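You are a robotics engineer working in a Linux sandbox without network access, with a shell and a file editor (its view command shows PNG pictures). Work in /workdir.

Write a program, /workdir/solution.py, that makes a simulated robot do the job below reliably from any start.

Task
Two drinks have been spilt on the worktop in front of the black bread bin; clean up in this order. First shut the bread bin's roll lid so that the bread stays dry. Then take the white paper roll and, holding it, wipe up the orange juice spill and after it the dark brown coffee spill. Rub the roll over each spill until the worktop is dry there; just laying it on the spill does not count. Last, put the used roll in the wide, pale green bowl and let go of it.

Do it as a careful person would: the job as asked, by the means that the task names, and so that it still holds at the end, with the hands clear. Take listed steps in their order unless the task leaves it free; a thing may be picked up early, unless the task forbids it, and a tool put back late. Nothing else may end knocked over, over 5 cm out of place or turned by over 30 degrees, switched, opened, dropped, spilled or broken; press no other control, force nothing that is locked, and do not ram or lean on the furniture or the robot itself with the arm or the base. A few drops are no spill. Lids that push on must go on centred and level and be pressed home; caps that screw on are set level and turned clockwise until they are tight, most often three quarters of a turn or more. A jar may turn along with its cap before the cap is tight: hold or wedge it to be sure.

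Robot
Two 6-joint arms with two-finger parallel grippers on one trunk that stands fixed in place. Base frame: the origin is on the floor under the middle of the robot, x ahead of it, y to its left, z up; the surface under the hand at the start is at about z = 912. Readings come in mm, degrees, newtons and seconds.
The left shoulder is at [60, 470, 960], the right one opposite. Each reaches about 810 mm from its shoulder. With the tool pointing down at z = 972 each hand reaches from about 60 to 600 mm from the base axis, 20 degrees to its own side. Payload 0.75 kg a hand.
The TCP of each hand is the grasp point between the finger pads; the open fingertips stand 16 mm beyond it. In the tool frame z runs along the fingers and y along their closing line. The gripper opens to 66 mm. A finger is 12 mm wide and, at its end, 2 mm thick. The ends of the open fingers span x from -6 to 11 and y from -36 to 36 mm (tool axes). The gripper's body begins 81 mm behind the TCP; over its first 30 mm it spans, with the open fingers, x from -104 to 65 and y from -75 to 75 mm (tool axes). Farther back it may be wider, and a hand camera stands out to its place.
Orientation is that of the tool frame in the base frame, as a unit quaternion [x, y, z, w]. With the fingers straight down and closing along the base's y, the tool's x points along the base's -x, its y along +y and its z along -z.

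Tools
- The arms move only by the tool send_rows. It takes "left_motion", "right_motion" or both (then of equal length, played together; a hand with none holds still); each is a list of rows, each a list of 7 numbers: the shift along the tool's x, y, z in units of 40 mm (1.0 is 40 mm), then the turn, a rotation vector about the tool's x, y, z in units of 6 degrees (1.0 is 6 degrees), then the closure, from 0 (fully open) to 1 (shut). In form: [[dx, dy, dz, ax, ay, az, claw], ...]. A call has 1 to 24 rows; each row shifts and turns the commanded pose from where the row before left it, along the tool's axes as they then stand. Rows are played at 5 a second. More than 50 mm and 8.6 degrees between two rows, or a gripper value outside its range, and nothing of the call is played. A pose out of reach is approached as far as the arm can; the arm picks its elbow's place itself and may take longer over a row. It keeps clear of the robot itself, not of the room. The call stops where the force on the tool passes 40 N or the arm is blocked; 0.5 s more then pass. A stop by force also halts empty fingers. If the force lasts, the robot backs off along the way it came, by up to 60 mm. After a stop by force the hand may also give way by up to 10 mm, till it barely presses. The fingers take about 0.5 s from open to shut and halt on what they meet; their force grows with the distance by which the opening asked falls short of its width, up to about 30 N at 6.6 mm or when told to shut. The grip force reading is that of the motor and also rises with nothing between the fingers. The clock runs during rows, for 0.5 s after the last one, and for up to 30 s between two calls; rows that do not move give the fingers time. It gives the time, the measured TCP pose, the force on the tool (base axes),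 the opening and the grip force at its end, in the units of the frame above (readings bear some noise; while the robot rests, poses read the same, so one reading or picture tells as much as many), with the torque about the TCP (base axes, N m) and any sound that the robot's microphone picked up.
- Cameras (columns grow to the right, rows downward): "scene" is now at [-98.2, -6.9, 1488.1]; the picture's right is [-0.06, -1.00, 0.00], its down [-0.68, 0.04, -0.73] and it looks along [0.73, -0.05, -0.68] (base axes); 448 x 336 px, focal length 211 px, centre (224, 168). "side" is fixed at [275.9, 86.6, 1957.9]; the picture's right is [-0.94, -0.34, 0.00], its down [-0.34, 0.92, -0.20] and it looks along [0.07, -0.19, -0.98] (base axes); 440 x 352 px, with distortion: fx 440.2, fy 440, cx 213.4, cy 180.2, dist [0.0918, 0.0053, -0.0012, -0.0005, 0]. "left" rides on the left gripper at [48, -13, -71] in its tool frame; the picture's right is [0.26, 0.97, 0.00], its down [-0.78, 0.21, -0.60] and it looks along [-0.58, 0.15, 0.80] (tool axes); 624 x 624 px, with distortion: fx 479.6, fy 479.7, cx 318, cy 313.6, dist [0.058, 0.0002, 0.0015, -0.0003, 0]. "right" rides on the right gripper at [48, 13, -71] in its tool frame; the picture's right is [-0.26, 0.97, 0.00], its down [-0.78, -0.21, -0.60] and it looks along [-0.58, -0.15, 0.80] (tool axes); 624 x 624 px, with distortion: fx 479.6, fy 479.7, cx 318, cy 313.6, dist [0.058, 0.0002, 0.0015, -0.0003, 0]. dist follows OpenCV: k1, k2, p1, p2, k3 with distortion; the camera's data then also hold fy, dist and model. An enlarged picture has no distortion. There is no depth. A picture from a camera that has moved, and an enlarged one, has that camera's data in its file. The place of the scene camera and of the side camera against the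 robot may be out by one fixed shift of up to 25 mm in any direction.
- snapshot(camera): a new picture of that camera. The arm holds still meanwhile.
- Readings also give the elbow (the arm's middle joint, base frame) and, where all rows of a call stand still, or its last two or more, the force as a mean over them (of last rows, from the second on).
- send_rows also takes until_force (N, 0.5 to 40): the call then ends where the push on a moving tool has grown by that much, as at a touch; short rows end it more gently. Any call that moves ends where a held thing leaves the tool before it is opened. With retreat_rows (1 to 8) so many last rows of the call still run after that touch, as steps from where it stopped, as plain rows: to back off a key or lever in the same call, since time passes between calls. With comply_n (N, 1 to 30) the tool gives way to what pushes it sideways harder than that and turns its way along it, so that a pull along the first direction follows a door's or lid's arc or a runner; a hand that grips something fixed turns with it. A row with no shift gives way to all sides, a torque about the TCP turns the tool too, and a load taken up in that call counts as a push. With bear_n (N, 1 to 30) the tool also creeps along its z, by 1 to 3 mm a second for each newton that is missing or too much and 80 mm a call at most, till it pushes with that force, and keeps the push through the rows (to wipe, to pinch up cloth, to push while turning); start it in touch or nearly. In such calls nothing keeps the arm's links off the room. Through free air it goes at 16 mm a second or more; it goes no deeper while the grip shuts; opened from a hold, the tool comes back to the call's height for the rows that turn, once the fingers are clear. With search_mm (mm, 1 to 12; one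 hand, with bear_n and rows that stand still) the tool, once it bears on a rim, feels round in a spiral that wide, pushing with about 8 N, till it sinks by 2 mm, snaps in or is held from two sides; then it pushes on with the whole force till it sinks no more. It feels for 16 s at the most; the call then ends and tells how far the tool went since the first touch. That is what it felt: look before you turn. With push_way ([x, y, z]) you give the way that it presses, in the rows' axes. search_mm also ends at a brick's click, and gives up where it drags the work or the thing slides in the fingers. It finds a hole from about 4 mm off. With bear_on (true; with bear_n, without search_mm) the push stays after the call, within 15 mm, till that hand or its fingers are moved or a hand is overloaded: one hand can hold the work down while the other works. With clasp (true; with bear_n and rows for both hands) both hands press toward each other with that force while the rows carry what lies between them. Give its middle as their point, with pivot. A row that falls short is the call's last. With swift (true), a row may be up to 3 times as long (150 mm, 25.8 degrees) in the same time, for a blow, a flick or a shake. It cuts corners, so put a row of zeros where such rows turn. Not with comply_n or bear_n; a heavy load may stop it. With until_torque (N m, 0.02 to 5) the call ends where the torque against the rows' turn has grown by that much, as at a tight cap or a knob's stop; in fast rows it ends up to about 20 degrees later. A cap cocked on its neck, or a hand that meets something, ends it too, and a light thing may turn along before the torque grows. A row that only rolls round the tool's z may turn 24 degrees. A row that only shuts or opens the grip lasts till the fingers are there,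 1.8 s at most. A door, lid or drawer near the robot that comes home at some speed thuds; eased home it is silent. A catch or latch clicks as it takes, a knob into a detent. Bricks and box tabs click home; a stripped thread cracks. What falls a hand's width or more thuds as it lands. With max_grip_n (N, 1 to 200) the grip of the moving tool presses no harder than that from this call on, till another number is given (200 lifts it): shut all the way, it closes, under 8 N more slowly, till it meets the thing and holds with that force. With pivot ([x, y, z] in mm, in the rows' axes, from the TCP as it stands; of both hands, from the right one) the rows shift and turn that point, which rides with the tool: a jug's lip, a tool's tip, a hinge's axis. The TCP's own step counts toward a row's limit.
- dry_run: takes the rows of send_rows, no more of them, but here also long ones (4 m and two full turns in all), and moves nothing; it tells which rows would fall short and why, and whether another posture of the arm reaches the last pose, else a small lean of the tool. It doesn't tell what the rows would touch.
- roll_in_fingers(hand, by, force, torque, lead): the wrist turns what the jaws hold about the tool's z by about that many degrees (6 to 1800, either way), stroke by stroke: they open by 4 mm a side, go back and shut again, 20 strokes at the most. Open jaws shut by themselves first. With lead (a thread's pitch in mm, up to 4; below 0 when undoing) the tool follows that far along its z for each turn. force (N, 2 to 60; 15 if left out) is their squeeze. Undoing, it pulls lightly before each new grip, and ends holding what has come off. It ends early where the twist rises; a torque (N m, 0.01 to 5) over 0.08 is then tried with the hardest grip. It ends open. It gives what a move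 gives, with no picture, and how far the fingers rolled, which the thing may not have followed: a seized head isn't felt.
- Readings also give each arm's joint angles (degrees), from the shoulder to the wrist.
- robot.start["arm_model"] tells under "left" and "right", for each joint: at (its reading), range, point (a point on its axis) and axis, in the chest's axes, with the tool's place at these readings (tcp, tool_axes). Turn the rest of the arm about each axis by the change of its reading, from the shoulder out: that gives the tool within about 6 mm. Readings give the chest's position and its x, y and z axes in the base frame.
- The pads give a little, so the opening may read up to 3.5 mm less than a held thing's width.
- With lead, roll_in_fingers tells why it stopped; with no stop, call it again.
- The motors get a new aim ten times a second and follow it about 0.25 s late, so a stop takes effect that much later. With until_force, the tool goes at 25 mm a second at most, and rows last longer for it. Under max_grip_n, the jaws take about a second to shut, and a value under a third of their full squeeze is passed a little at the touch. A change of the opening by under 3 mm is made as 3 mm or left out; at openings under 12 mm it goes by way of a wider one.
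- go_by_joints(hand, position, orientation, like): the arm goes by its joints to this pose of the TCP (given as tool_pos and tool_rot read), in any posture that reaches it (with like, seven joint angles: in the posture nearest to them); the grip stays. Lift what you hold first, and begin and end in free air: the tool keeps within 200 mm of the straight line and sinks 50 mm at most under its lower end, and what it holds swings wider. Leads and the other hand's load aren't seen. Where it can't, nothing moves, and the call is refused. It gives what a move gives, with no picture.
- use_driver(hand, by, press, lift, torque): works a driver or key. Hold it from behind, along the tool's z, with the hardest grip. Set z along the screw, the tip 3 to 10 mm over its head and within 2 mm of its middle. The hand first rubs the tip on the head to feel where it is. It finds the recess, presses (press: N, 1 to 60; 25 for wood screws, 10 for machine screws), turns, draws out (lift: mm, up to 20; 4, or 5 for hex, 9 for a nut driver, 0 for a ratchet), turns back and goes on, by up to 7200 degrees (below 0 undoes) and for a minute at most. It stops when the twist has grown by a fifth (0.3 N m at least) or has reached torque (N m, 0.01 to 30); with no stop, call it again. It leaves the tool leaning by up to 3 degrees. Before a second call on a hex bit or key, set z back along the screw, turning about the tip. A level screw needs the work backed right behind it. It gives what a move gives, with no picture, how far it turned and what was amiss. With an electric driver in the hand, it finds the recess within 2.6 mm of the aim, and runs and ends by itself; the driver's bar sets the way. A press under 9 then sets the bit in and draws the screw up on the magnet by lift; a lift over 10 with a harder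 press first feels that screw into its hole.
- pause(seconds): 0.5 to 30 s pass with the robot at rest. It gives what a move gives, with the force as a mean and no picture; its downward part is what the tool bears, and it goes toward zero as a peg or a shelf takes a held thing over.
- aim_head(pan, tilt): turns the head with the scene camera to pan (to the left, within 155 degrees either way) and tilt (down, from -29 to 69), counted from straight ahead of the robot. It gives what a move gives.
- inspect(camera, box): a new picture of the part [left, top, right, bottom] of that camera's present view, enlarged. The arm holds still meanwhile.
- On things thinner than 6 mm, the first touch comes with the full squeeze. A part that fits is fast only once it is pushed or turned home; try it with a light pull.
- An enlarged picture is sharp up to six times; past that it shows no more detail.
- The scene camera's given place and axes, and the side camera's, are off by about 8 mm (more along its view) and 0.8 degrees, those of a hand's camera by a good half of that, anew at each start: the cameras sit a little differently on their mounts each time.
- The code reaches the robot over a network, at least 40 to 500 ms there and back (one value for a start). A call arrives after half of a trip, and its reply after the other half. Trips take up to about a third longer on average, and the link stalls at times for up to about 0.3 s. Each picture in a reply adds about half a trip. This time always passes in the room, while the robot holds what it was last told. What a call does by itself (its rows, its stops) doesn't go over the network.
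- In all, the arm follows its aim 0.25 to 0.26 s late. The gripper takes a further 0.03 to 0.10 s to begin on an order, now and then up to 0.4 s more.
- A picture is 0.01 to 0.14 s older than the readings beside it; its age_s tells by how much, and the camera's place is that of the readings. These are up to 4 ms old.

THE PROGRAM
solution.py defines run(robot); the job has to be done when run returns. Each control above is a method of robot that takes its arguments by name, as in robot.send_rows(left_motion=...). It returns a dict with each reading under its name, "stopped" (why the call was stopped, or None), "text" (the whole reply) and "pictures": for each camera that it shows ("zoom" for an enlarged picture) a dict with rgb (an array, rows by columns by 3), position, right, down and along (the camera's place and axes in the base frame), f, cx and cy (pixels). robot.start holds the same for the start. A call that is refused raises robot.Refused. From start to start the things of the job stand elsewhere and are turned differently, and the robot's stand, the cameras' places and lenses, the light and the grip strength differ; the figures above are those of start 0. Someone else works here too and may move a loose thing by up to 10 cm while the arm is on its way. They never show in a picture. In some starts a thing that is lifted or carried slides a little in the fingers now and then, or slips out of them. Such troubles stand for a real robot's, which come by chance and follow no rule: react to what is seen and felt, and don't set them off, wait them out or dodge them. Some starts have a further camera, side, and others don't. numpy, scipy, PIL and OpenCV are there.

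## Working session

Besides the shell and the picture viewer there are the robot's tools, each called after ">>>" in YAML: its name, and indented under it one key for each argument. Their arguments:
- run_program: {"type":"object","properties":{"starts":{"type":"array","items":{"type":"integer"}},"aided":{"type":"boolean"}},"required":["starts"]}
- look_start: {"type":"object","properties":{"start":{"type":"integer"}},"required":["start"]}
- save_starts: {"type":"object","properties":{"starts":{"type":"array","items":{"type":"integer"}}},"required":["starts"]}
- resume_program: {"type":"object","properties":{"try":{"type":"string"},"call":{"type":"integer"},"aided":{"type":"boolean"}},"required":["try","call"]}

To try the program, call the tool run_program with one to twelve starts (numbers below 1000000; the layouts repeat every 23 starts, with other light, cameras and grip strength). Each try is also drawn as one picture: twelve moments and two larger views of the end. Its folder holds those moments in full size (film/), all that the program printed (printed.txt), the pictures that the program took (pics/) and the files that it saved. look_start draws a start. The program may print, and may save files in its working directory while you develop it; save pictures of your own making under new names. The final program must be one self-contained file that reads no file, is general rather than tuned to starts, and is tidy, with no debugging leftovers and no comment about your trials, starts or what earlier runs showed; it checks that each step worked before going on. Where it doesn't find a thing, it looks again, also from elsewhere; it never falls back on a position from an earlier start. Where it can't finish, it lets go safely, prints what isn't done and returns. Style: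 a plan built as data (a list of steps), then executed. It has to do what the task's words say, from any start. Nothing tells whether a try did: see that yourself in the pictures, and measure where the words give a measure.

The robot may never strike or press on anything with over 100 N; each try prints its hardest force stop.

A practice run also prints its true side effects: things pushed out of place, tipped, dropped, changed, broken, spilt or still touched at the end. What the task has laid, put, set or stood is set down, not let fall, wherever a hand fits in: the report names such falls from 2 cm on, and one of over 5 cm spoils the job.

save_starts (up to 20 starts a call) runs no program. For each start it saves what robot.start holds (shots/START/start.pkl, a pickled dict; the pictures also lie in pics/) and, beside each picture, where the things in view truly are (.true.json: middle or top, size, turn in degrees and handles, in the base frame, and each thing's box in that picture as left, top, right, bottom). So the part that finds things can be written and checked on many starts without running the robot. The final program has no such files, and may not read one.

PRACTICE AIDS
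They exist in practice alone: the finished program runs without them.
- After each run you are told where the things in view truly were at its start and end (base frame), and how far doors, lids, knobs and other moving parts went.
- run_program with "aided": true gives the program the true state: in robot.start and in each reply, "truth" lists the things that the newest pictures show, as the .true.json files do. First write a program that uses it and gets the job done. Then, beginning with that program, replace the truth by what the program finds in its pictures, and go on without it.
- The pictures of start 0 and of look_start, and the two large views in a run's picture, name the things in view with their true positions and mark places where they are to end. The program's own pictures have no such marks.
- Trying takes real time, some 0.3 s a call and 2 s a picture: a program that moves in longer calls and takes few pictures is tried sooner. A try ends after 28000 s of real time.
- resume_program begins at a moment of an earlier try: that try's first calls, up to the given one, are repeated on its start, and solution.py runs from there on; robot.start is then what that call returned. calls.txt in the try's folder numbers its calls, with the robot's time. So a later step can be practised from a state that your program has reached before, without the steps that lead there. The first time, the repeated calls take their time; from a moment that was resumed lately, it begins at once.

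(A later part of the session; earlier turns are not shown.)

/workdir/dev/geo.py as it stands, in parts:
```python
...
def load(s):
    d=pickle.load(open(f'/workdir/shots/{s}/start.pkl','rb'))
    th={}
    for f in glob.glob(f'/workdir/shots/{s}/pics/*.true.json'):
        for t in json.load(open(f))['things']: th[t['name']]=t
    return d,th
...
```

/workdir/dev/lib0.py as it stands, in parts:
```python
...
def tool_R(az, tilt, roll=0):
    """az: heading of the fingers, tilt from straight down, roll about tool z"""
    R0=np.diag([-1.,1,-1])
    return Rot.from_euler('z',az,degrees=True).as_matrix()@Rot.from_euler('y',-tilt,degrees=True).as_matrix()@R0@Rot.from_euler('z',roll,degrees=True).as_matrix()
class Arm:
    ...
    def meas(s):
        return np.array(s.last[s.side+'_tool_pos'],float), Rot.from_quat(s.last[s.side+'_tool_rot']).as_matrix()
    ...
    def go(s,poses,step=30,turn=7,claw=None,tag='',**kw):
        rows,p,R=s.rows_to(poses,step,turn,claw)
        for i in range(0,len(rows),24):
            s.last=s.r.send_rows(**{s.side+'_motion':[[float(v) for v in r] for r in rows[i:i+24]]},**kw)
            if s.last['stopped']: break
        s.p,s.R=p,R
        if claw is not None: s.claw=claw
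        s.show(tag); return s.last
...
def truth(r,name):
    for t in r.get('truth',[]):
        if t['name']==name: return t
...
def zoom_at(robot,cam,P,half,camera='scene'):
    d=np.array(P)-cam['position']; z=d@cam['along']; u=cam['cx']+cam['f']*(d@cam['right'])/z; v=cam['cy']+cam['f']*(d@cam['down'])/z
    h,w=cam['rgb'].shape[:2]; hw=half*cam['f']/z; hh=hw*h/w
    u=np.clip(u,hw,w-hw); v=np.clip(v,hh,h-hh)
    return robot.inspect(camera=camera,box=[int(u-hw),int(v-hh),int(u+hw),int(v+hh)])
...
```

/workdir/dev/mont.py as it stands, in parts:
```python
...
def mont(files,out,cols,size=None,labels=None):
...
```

View /workdir/dev/m2.png

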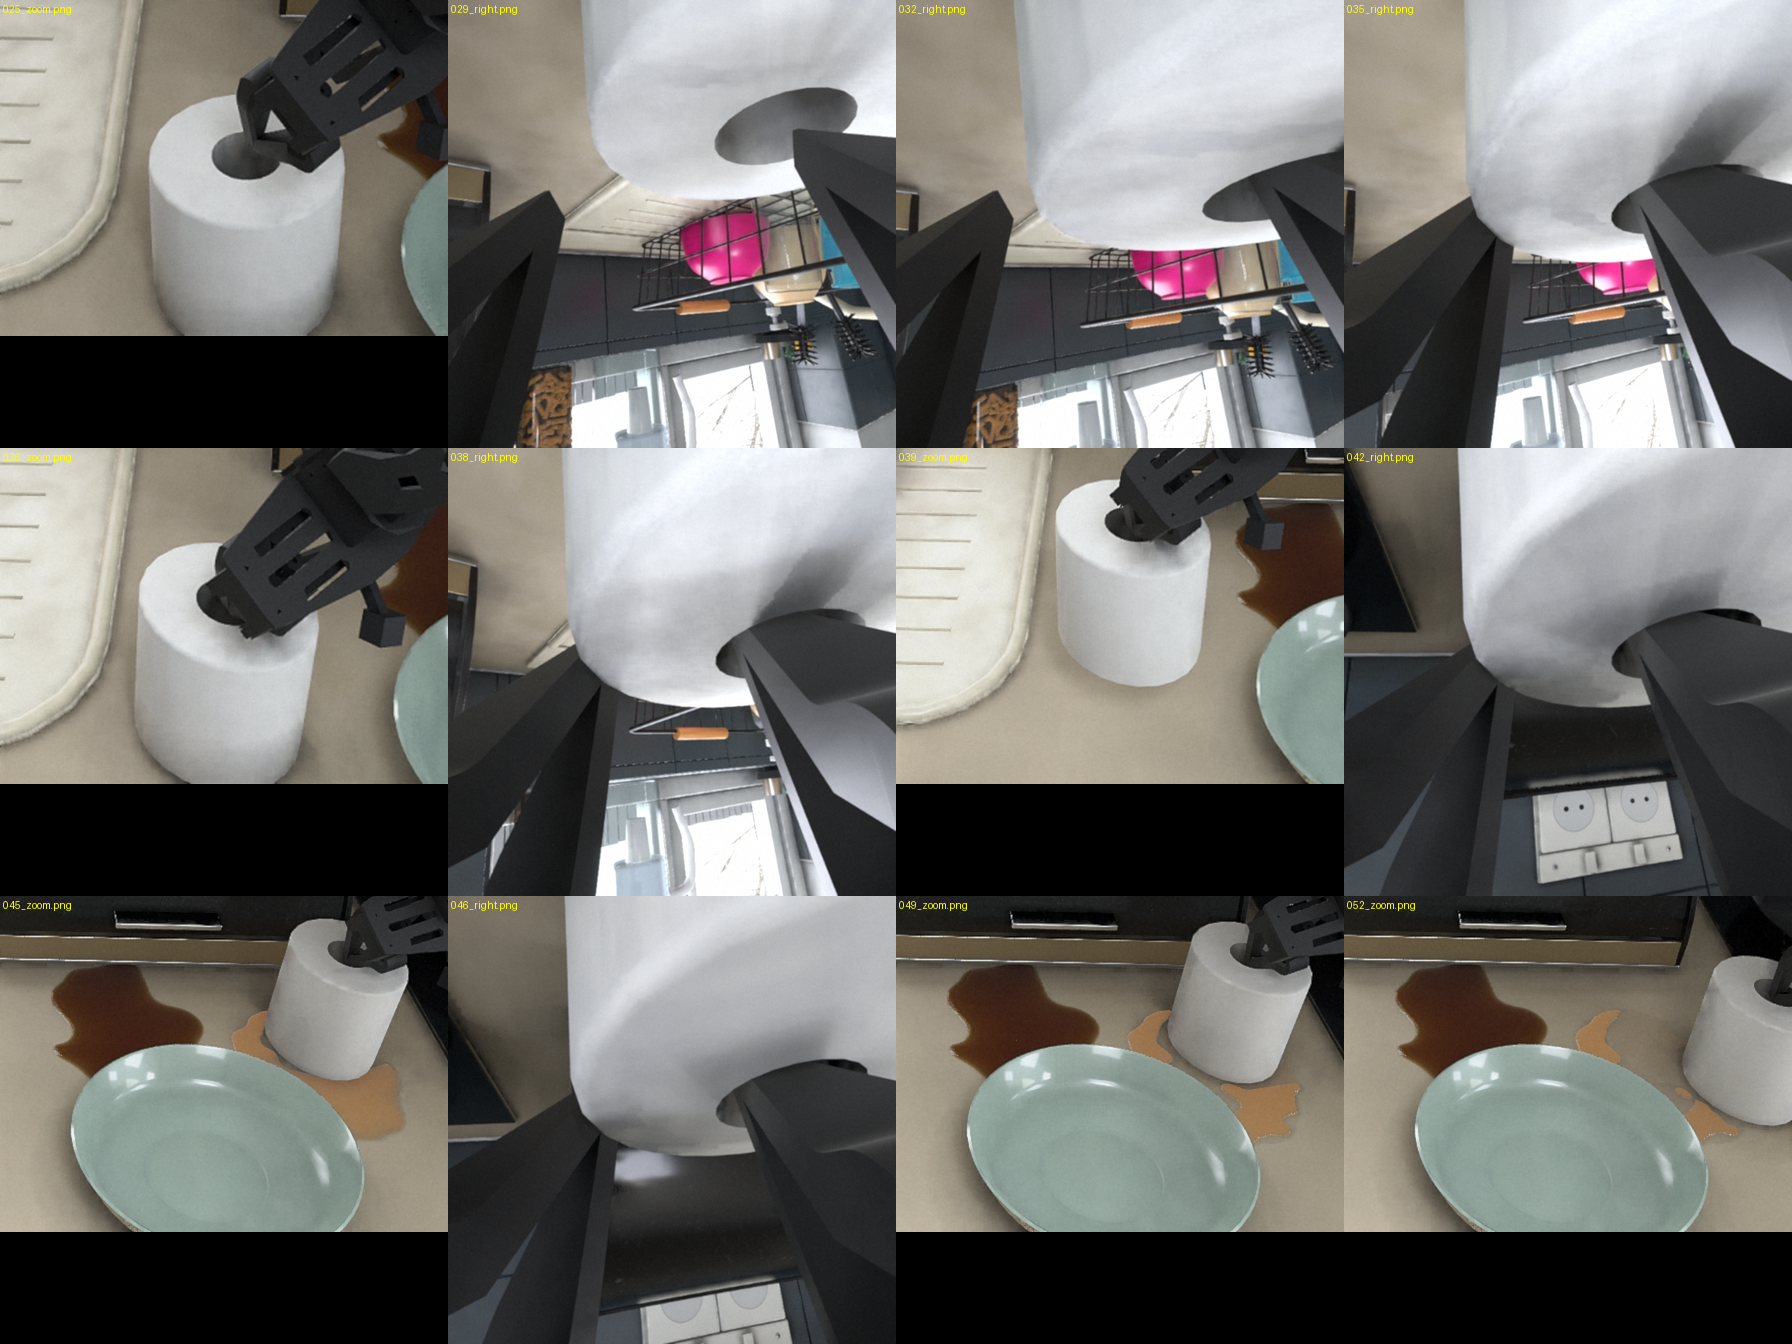

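View /workdir/dev/m1.png

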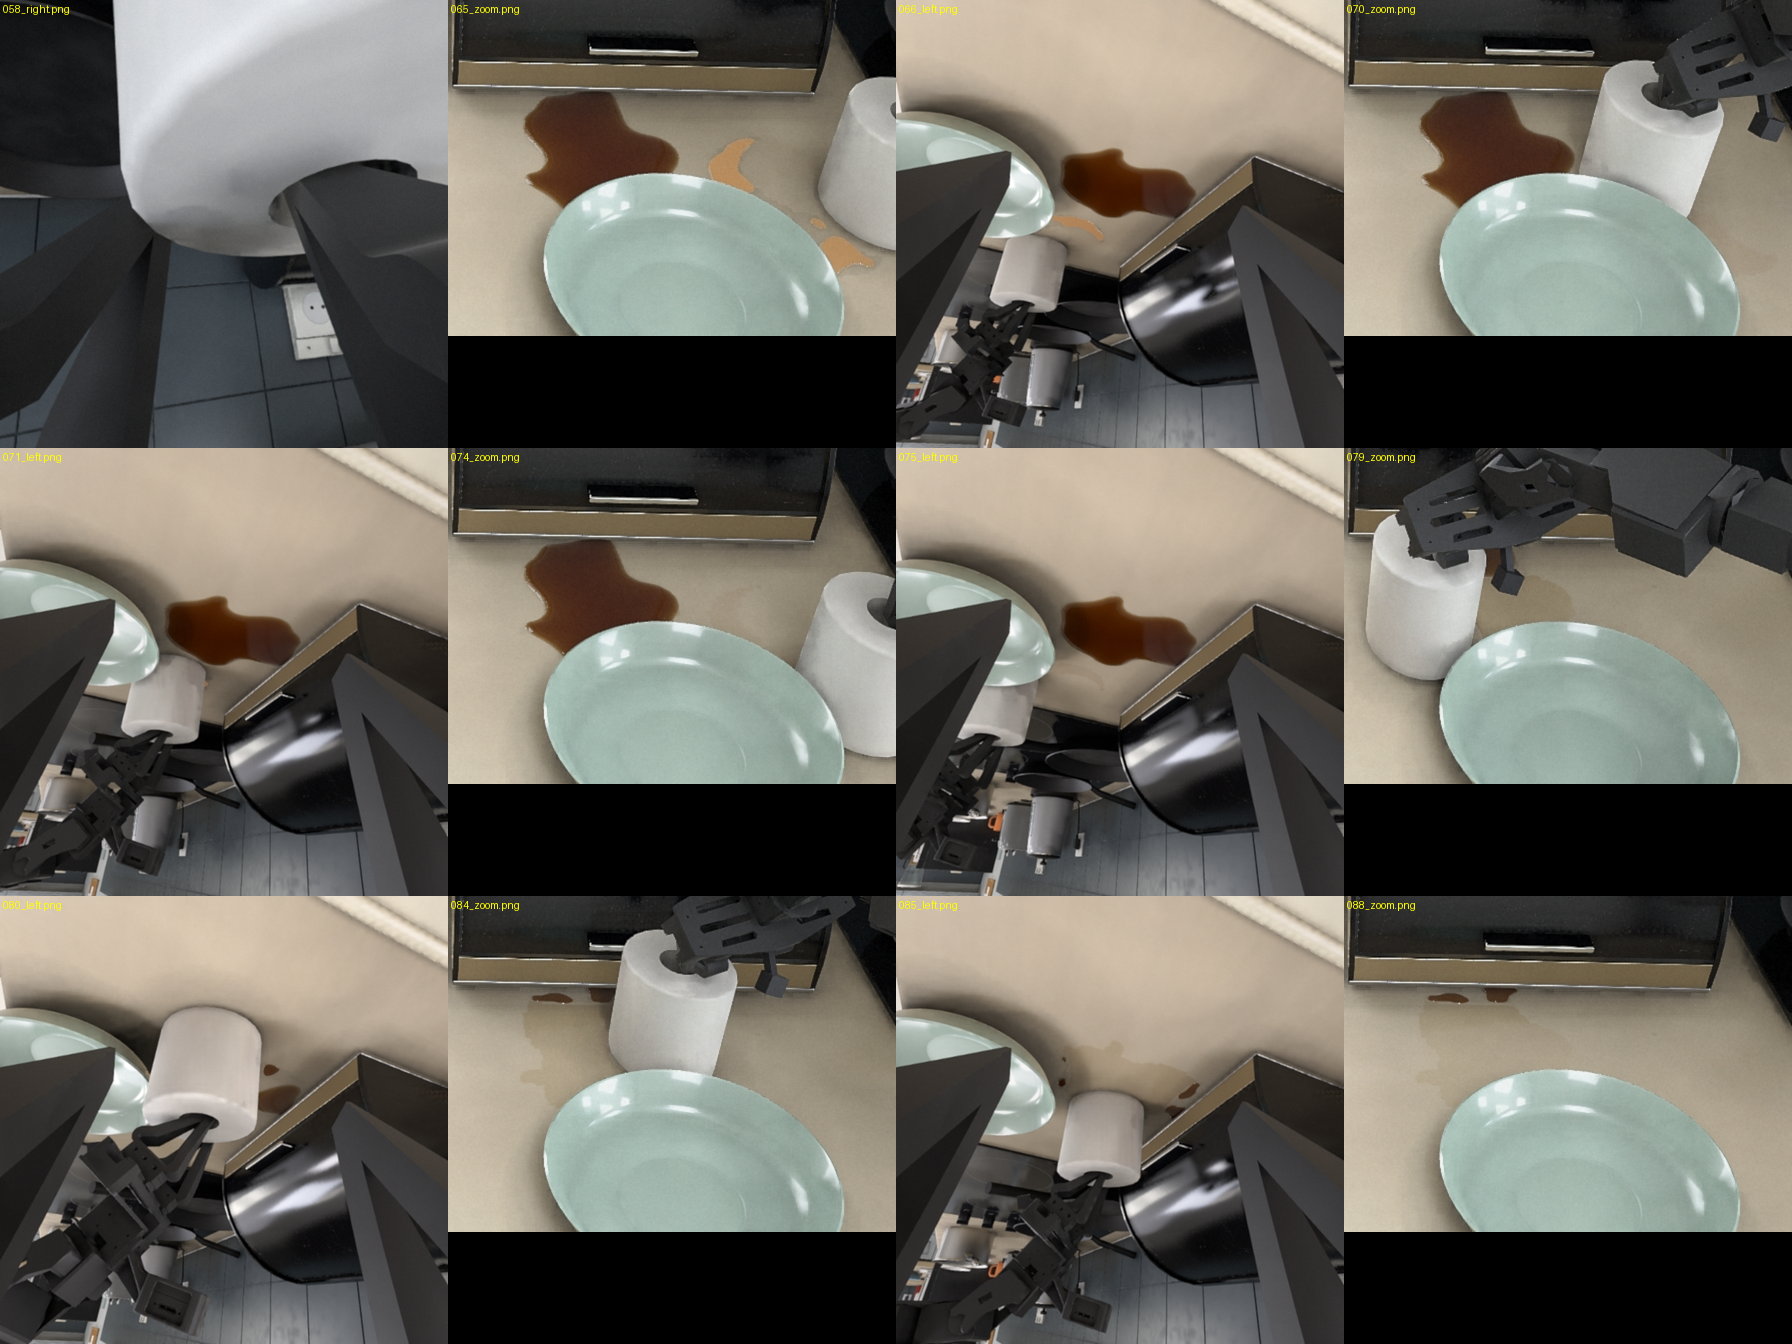

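```bash
cd /workdir; cat > dev/e10.py <<'E'
def run(robot):
    a=Arm(robot); b=Arm(robot,'left'); D={}
    def keep(tag,r,cam='zoom',arm=a):
        D[tag]=dict(pic=r['pictures'][cam],truth=r.get('truth'),p=arm.meas()[0],R=arm.meas()[1],gap=arm.last[arm.side+'_finger_gap']); return r
    def snap(tag,arm=a): return keep(tag,robot.snapshot(camera=arm.side),arm.side,arm)
    lid=truth(robot.start,'bread bin roll'); piv=np.array(lid['pivot']); h=np.array(lid['handles'][0])
    bowl=np.array(truth(robot.start,'pasta bowl')['centre'])
    keep('start',robot.start,'right')
    a.go([([300,-470,1190],tool_R(0,20,0))],tag='park'); snap('park')
    robot.aim_head(pan=-12,tilt=45)
    r=keep('wide',robot.snapshot(camera='scene'),'scene'); sc=r['pictures']['scene']
    keep('over',zoom_at(robot,sc,bowl+[110,40,0],330))
    keep('spill',zoom_at(robot,sc,bowl+[100,-40,0],230))
    keep('bin',zoom_at(robot,sc,h+[-30,0,-90],220))
    t=bowl[:2]+[85,-70]
    a.go([([t[0],t[1]-210,1100],tool_R(90,22,0))],tag='survey'); snap('sr')
    t=bowl[:2]+[100,30]
    b.go([([t[0]-40,t[1]+250,1130],tool_R(-80,25,0))],tag='survey'); snap('sl',b)
    b.go([([300,470,1186],tool_R(0,0,0))],tag='back')
    R=tool_R(20,62,0)
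    a.go([([400,-400,1170],tool_R(20,30,0)),(h+[0,40,10]-R[:,2]*110,R)],tag='pre'); snap('h110')
    a.go([(h+[0,30,15]-R[:,2]*60,R)],tag='pre'); snap('h60')
    a.go([([300,-470,1190],tool_R(0,20,0))],tag='park')
    pickle.dump(D,open('data.pkl','wb'))
E
cat dev/lib0.py dev/e10.py > solution.py; python3 - <<'E'
import sys; sys.path.insert(0,'dev')
from geo import *; from mont import mont; from PIL import Image
ims=[Image.fromarray(load(s)[0]['pictures']['scene']['rgb']).resize((896,672)) for s in (16,7)]
mont(ims,'dev/m1.png',2)
E
```

```text
(no output)
```

View /workdir/dev/m1.png

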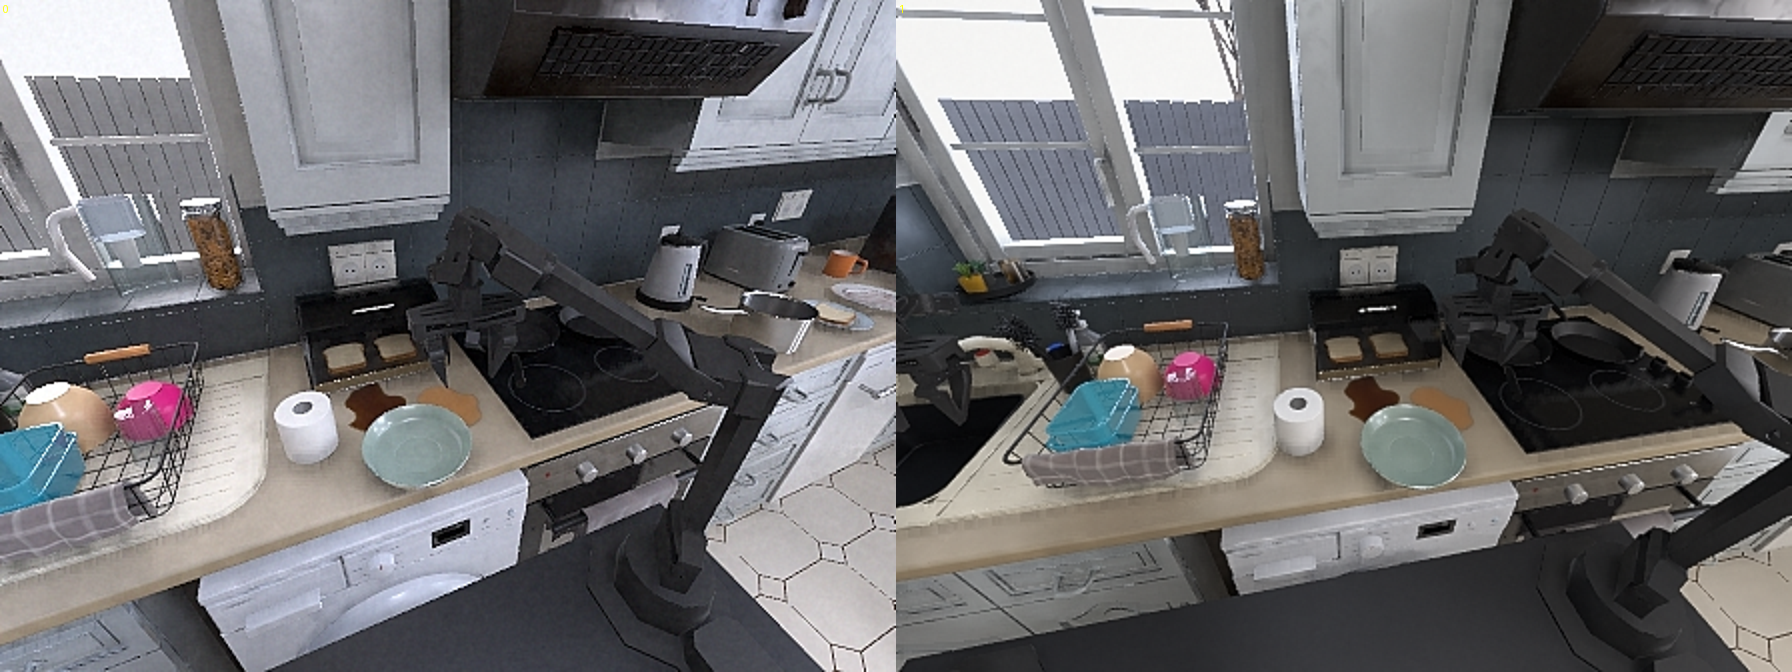

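>>> run_program:
  starts: [18,16,2,4]
  aided: true

```text
start 18: the program ran to its end; ended at 25 s after 17 calls; force stops 0; side effects: toilet roll4 was laid on the spill, not wiped over it; picture: runs/012_start18/film.png
truly, at the start (base frame, mm): bread bin roll middle [772.0, -175.0, 1076.0], turned to 48.0 degrees (shut 0.0, open 68.0); toilet roll middle [394.0, 36.0, 962.0], turned 13.0 degrees; pasta bowl4 top [356.0, -175.0, 919.0], turned 9.0 degrees; checked tea towel middle [368.0, 390.0, 982.0], its own corners [[377.0, 264.0, 931.0], [393.0, 476.0, 920.0], [349.0, 515.0, 969.0], [361.0, 284.0, 941.0]], 25% lying open; pasta bowl middle [356.0, -175.0, 935.0], turned 9.0 degrees; food tub middle [485.0, 463.0, 978.0], turned 0.0 degrees; food tub middle [485.0, 465.0, 961.0], turned 0.0 degrees; glass middle [538.0, 303.0, 978.0], turned 0.0 degrees; dish rack middle [577.0, 395.0, 976.0], turned 0.0 degrees; mixing bowl middle [650.0, 467.0, 983.0], turned 0.0 degrees; washing machine power button middle [249.0, -289.0, 776.0], slid to -0.0 (shut 0.0, open 2.0); dish brush middle [677.0, 645.0, 1030.0], turned 1.0 degrees; washing machine start button middle [249.0, -344.0, 776.0], slid to -0.0 (shut 0.0, open 2.0); bowl middle [650.0, 322.0, 964.0], turned 0.0 degrees; washing machine program dial middle [241.0, -66.0, 776.0], turned to -0.0 degrees (shut 0.0, open 315.0)
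truly, at the end (base frame, mm): bread bin roll middle [772.0, -175.0, 1076.0], turned to 48.0 degrees (shut 0.0, open 68.0); toilet roll middle [394.0, 36.0, 962.0], turned 13.0 degrees; pasta bowl4 top [356.0, -175.0, 919.0], turned 9.0 degrees; checked tea towel middle [368.0, 390.0, 982.0], its own corners [[377.0, 264.0, 931.0], [393.0, 476.0, 920.0], [349.0, 515.0, 969.0], [361.0, 284.0, 941.0]], 25% lying open; food tub middle [485.0, 463.0, 978.0], turned 0.0 degrees; food tub middle [485.0, 465.0, 961.0], turned 0.0 degrees; glass middle [538.0, 303.0, 978.0], turned 0.0 degrees; dish rack middle [577.0, 395.0, 976.0], turned 0.0 degrees; pasta bowl middle [356.0, -175.0, 935.0], turned 9.0 degrees; mixing bowl middle [650.0, 467.0, 983.0], turned 0.0 degrees; oven function knob middle [268.0, -550.0, 788.0], turned to 0.0 degrees (shut 0.0, open 270.0); dish brush middle [677.0, 645.0, 1030.0], turned 1.0 degrees; large frying pan middle [592.0, -530.0, 954.0], turned 154.0 degrees; bowl middle [650.0, 322.0, 964.0], turned 0.0 degrees
truly, parts that move: bread bin roll turns from 0 (shut) to 68 (open) degrees: 48 at the start, 48 to 48 on the way, 48 at the end; washing machine power button slides from 0 (shut) to 2 (open) mm: -0 at the start, -0 to -0 on the way, -0 at the end; washing machine start button slides from 0 (shut) to 2 (open) mm: -0 at the start, -0 to -0 on the way, -0 at the end; washing machine program dial turns from 0 (shut) to 315 (open) degrees: -0 at the start, -0 to -0 on the way, -0 at the end; oven function knob turns from 0 (shut) to 270 (open) degrees: 0 at the start, 0 to 0 on the way, 0 at the end; oven temperature knob turns from 0 (shut) to 260 (open) degrees: 0 at the start, 0 to 0 on the way, 0 at the end; washing machine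 soap drawer slides from 0 (shut) to 200 (open) mm: 0 at the start, 0 to 0 on the way, 0 at the end; left wall socket switch turns from -7 (shut) to 7 (open) degrees: 7 at the start, 7 to 7 on the way, 7 at the end

start 16: the program ran to its end; ended at 28 s after 17 calls; force stops 0; side effects: toilet roll4 was laid on the spill, not wiped over it; picture: runs/012_start16/film.png
truly, at the start (base frame, mm): bread bin roll middle [822.0, -175.0, 1076.0], turned to 48.0 degrees (shut 0.0, open 68.0); toilet roll middle [506.0, 14.0, 962.0], turned 111.0 degrees; pasta bowl4 top [396.0, -179.0, 919.0], turned -94.0 degrees; checked tea towel middle [418.0, 390.0, 982.0], its own corners [[427.0, 264.0, 931.0], [443.0, 476.0, 920.0], [399.0, 515.0, 969.0], [411.0, 284.0, 941.0]], 25% lying open; pasta bowl middle [396.0, -179.0, 935.0], turned -94.0 degrees; food tub middle [535.0, 463.0, 978.0], turned 0.0 degrees; food tub middle [535.0, 465.0, 961.0], turned 0.0 degrees; glass middle [588.0, 303.0, 978.0], turned 0.0 degrees; washing machine power button middle [299.0, -289.0, 776.0], slid to -0.0 (shut 0.0, open 2.0); dish rack middle [627.0, 395.0, 976.0], turned 0.0 degrees; washing machine start button middle [299.0, -344.0, 776.0], slid to -0.0 (shut 0.0, open 2.0); washing machine program dial middle [291.0, -66.0, 776.0], turned to -0.0 degrees (shut 0.0, open 315.0); mixing bowl middle [700.0, 467.0, 983.0], turned 0.0 degrees
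truly, at the end (base frame, mm): bread bin roll middle [822.0, -175.0, 1076.0], turned to 48.0 degrees (shut 0.0, open 68.0); toilet roll middle [506.0, 14.0, 962.0], turned 111.0 degrees; pasta bowl4 top [396.0, -179.0, 919.0], turned -94.0 degrees; checked tea towel middle [418.0, 390.0, 982.0], its own corners [[427.0, 264.0, 931.0], [443.0, 476.0, 920.0], [399.0, 515.0, 969.0], [411.0, 284.0, 941.0]], 25% lying open; food tub middle [535.0, 463.0, 978.0], turned 0.0 degrees; food tub middle [535.0, 465.0, 961.0], turned 0.0 degrees; glass middle [588.0, 303.0, 978.0], turned 0.0 degrees; pasta bowl middle [396.0, -179.0, 935.0], turned -94.0 degrees; oven function knob middle [318.0, -550.0, 788.0], turned to 0.0 degrees (shut 0.0, open 270.0); dish rack middle [627.0, 395.0, 976.0], turned 0.0 degrees; mixing bowl middle [700.0, 467.0, 983.0], turned 0.0 degrees
truly, parts that move: bread bin roll turns from 0 (shut) to 68 (open) degrees: 48 at the start, 48 to 48 on the way, 48 at the end; washing machine power button slides from 0 (shut) to 2 (open) mm: -0 at the start, -0 to -0 on the way, -0 at the end; washing machine start button slides from 0 (shut) to 2 (open) mm: -0 at the start, -0 to -0 on the way, -0 at the end; washing machine program dial turns from 0 (shut) to 315 (open) degrees: -0 at the start, -0 to -0 on the way, -0 at the end; oven function knob turns from 0 (shut) to 270 (open) degrees: 0 at the start, 0 to 0 on the way, 0 at the end; oven temperature knob turns from 0 (shut) to 260 (open) degrees: 0 at the start, 0 to 0 on the way, 0 at the end; washing machine soap drawer slides from 0 (shut) to 200 (open) mm: 0 at the start, 0 to 0 on the way, 0 at the end; left wall socket switch turns from -7 (shut) to 7 (open) degrees: 7 at the start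, 7 to 7 on the way, 7 at the end

start 2: the program ran to its end; ended at 25 s after 17 calls; force stops 0; side effects: toilet roll4 was laid on the spill, not wiped over it; picture: runs/012_start2/film.png
truly, at the start (base frame, mm): bread bin roll middle [822.0, -175.0, 1076.0], turned to 48.0 degrees (shut 0.0, open 68.0); toilet roll middle [366.0, 52.0, 962.0], turned 174.0 degrees; pasta bowl4 top [397.0, -162.0, 919.0], turned 83.0 degrees; checked tea towel middle [418.0, 390.0, 982.0], its own corners [[427.0, 264.0, 931.0], [443.0, 476.0, 920.0], [399.0, 515.0, 969.0], [411.0, 284.0, 941.0]], 25% lying open; pasta bowl middle [397.0, -162.0, 935.0], turned 83.0 degrees; food tub middle [535.0, 463.0, 978.0], turned 0.0 degrees; food tub middle [535.0, 465.0, 961.0], turned 0.0 degrees; glass middle [588.0, 303.0, 978.0], turned 0.0 degrees; washing machine power button middle [299.0, -289.0, 776.0], slid to -0.0 (shut 0.0, open 2.0); dish rack middle [627.0, 395.0, 976.0], turned 0.0 degrees; washing machine program dial middle [291.0, -66.0, 776.0], turned to -0.0 degrees (shut 0.0, open 315.0); washing machine start button middle [299.0, -344.0, 776.0], slid to -0.0 (shut 0.0, open 2.0); mixing bowl middle [700.0, 467.0, 983.0], turned 0.0 degrees
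truly, at the end (base frame, mm): bread bin roll middle [822.0, -175.0, 1076.0], turned to 48.0 degrees (shut 0.0, open 68.0); toilet roll middle [366.0, 52.0, 962.0], turned 174.0 degrees; pasta bowl4 top [397.0, -162.0, 919.0], turned 83.0 degrees; checked tea towel middle [418.0, 390.0, 982.0], its own corners [[427.0, 264.0, 931.0], [443.0, 476.0, 920.0], [399.0, 515.0, 969.0], [411.0, 284.0, 941.0]], 25% lying open; food tub middle [535.0, 463.0, 978.0], turned 0.0 degrees; food tub middle [535.0, 465.0, 961.0], turned 0.0 degrees; glass middle [588.0, 303.0, 978.0], turned 0.0 degrees; oven function knob middle [318.0, -550.0, 788.0], turned to 0.0 degrees (shut 0.0, open 270.0); pasta bowl middle [397.0, -162.0, 935.0], turned 83.0 degrees; dish rack middle [627.0, 395.0, 976.0], turned 0.0 degrees; mixing bowl middle [700.0, 467.0, 983.0], turned 0.0 degrees
truly, parts that move: bread bin roll turns from 0 (shut) to 68 (open) degrees: 48 at the start, 48 to 48 on the way, 48 at the end; washing machine power button slides from 0 (shut) to 2 (open) mm: -0 at the start, -0 to -0 on the way, -0 at the end; washing machine program dial turns from 0 (shut) to 315 (open) degrees: -0 at the start, -0 to -0 on the way, -0 at the end; washing machine start button slides from 0 (shut) to 2 (open) mm: -0 at the start, -0 to -0 on the way, -0 at the end; oven function knob turns from 0 (shut) to 270 (open) degrees: 0 at the start, 0 to 0 on the way, 0 at the end; oven temperature knob turns from 0 (shut) to 260 (open) degrees: 0 at the start, 0 to 0 on the way, 0 at the end; washing machine soap drawer slides from 0 (shut) to 200 (open) mm: 0 at the start, 0 to 0 on the way, 0 at the end; left wall socket switch turns from -7 (shut) to 7 (open) degrees: 7 at the start,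 7 to 7 on the way, 7 at the end

start 4: the program ran to its end; ended at 24 s after 17 calls; force stops 0; side effects: toilet roll4 was laid on the spill, not wiped over it; picture: runs/012_start4/film.png
truly, at the start (base frame, mm): bread bin roll middle [772.0, -225.0, 1076.0], turned to 48.0 degrees (shut 0.0, open 68.0); toilet roll middle [394.0, -9.0, 962.0], turned 149.0 degrees; pasta bowl4 top [340.0, -220.0, 919.0], turned 0.0 degrees; checked tea towel middle [368.0, 340.0, 982.0], its own corners [[377.0, 214.0, 931.0], [393.0, 426.0, 920.0], [349.0, 465.0, 969.0], [361.0, 234.0, 941.0]], 25% lying open; pasta bowl middle [340.0, -220.0, 935.0], turned 0.0 degrees; food tub middle [485.0, 413.0, 978.0], turned 0.0 degrees; food tub middle [485.0, 415.0, 961.0], turned 0.0 degrees; glass middle [538.0, 253.0, 978.0], turned 0.0 degrees; dish rack middle [577.0, 345.0, 976.0], turned 0.0 degrees; dish brush middle [677.0, 595.0, 1030.0], turned 1.0 degrees; mixing bowl middle [650.0, 417.0, 983.0], turned 0.0 degrees; washing machine power button middle [249.0, -339.0, 776.0], slid to -0.0 (shut 0.0, open 2.0); washing machine start button middle [249.0, -394.0, 776.0], slid to -0.0 (shut 0.0, open 2.0); bottle brush middle [720.0, 553.0, 1032.0], turned 0.0 degrees
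truly, at the end (base frame, mm): bread bin roll middle [772.0, -225.0, 1076.0], turned to 48.0 degrees (shut 0.0, open 68.0); toilet roll middle [394.0, -9.0, 962.0], turned 149.0 degrees; pasta bowl4 top [340.0, -220.0, 919.0], turned 0.0 degrees; checked tea towel middle [368.0, 340.0, 982.0], its own corners [[377.0, 214.0, 931.0], [393.0, 426.0, 920.0], [349.0, 465.0, 969.0], [361.0, 234.0, 941.0]], 25% lying open; food tub middle [485.0, 413.0, 978.0], turned 0.0 degrees; food tub middle [485.0, 415.0, 961.0], turned 0.0 degrees; pasta bowl middle [340.0, -220.0, 935.0], turned 0.0 degrees; glass middle [538.0, 253.0, 978.0], turned 0.0 degrees; dish rack middle [577.0, 345.0, 976.0], turned 0.0 degrees; dish brush middle [677.0, 595.0, 1030.0], turned 1.0 degrees; mixing bowl middle [650.0, 417.0, 983.0], turned 0.0 degrees; oven function knob middle [268.0, -600.0, 788.0], turned to 0.0 degrees (shut 0.0, open 270.0); large frying pan middle [592.0, -580.0, 954.0], turned 154.0 degrees; bottle brush middle [720.0, 553.0, 1032.0], turned 0.0 degrees
truly, parts that move: bread bin roll turns from 0 (shut) to 68 (open) degrees: 48 at the start, 48 to 48 on the way, 48 at the end; washing machine power button slides from 0 (shut) to 2 (open) mm: -0 at the start, -0 to -0 on the way, -0 at the end; washing machine start button slides from 0 (shut) to 2 (open) mm: -0 at the start, -0 to -0 on the way, -0 at the end; oven function knob turns from 0 (shut) to 270 (open) degrees: 0 at the start, 0 to 0 on the way, 0 at the end; oven temperature knob turns from 0 (shut) to 260 (open) degrees: 0 at the start, 0 to 0 on the way, 0 at the end; washing machine soap drawer slides from 0 (shut) to 200 (open) mm: 0 at the start, 0 to 0 on the way, 0 at the end; washing machine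 program dial turns from 0 (shut) to 315 (open) degrees: -0 at the start, -0 to -0 on the way, -0 at the end; left wall socket switch turns from -7 (shut) to 7 (open) degrees: 7 at the start, 7 to 7 on the way, 7 at the end
```

```bash
cd /workdir; cat > dev/t6.py <<'E'
import sys; sys.path.insert(0,'dev')
from geo import *; from mont import mont; from PIL import Image
D={}
for f in sorted(glob.glob('/workdir/runs/01[12]_*/data.pkl')):
    n=f.split('/')[-2]; D[n[1:3]+'_'+n.split('start')[1]]=pickle.load(open(f,'rb'))
def sheet(tags,ss,cols,w):
    ims=[];lb=[]
    for s in ss:
        for t in tags:
            i=Image.fromarray(D[s][t]['pic']['rgb']); ims.append(i.resize((w,int(w*i.height/i.width)),Image.LANCZOS)); lb.append(f'{s} {t}')
    mont(ims,'dev/m1.png',cols,labels=lb)
if __name__=='__main__':
    sheet(sys.argv[1].split(','),sys.argv[4].split(','),int(sys.argv[2]),int(sys.argv[3]))
E
python3 dev/t6.py sr,sl,h110,h60,park 5 380 12_18,12_16,12_2,12_4; grep -h -E "survey|pre" runs/012_start16/log.txt
```

```text
survey t 8.8 cmd [ 481. -459. 1100.] err [-2.1 -2.8 -1. ] rot err [ 0.6  0.2 -0.7] F [-18.5, 3.0, -10.8] gap 65.9 0.2 J [-9.3, 13.4, 0.0, 67.9, 22.8, 101.5, -94.6]  pics []
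survey t 12.6 cmd [ 456.  101. 1130.] err [ 0.2  2.  -3.7] rot err [0.9 0.2 0.9] F [-20.8, 15.9, -16.9] gap 65.9 0.0 J [37.0, 29.9, 0.0, 36.9, 15.9, 94.8, -38.4]  pics []
pre t 21.7 cmd [ 635.7 -168.2 1144.6] err [-1.9 -5.9 -3.2] rot err [-0.1  1.2 -0.3] F [-17.8, -11.3, -7.8] gap 65.9 0.1 J [30.0, 23.5, 0.0, 61.2, -15.2, 35.7, 17.7]  pics []
pre t 23.1 cmd [ 677.2 -163.1 1126.2] err [-1.  -1.  -2.2] rot err [ 0.1  0.7 -0.1] F [-24.9, -13.0, -10.9] gap 65.9 0.0 J [28.6, 34.0, 0.0, 47.5, -12.1, 38.0, 14.1]  pics []
```

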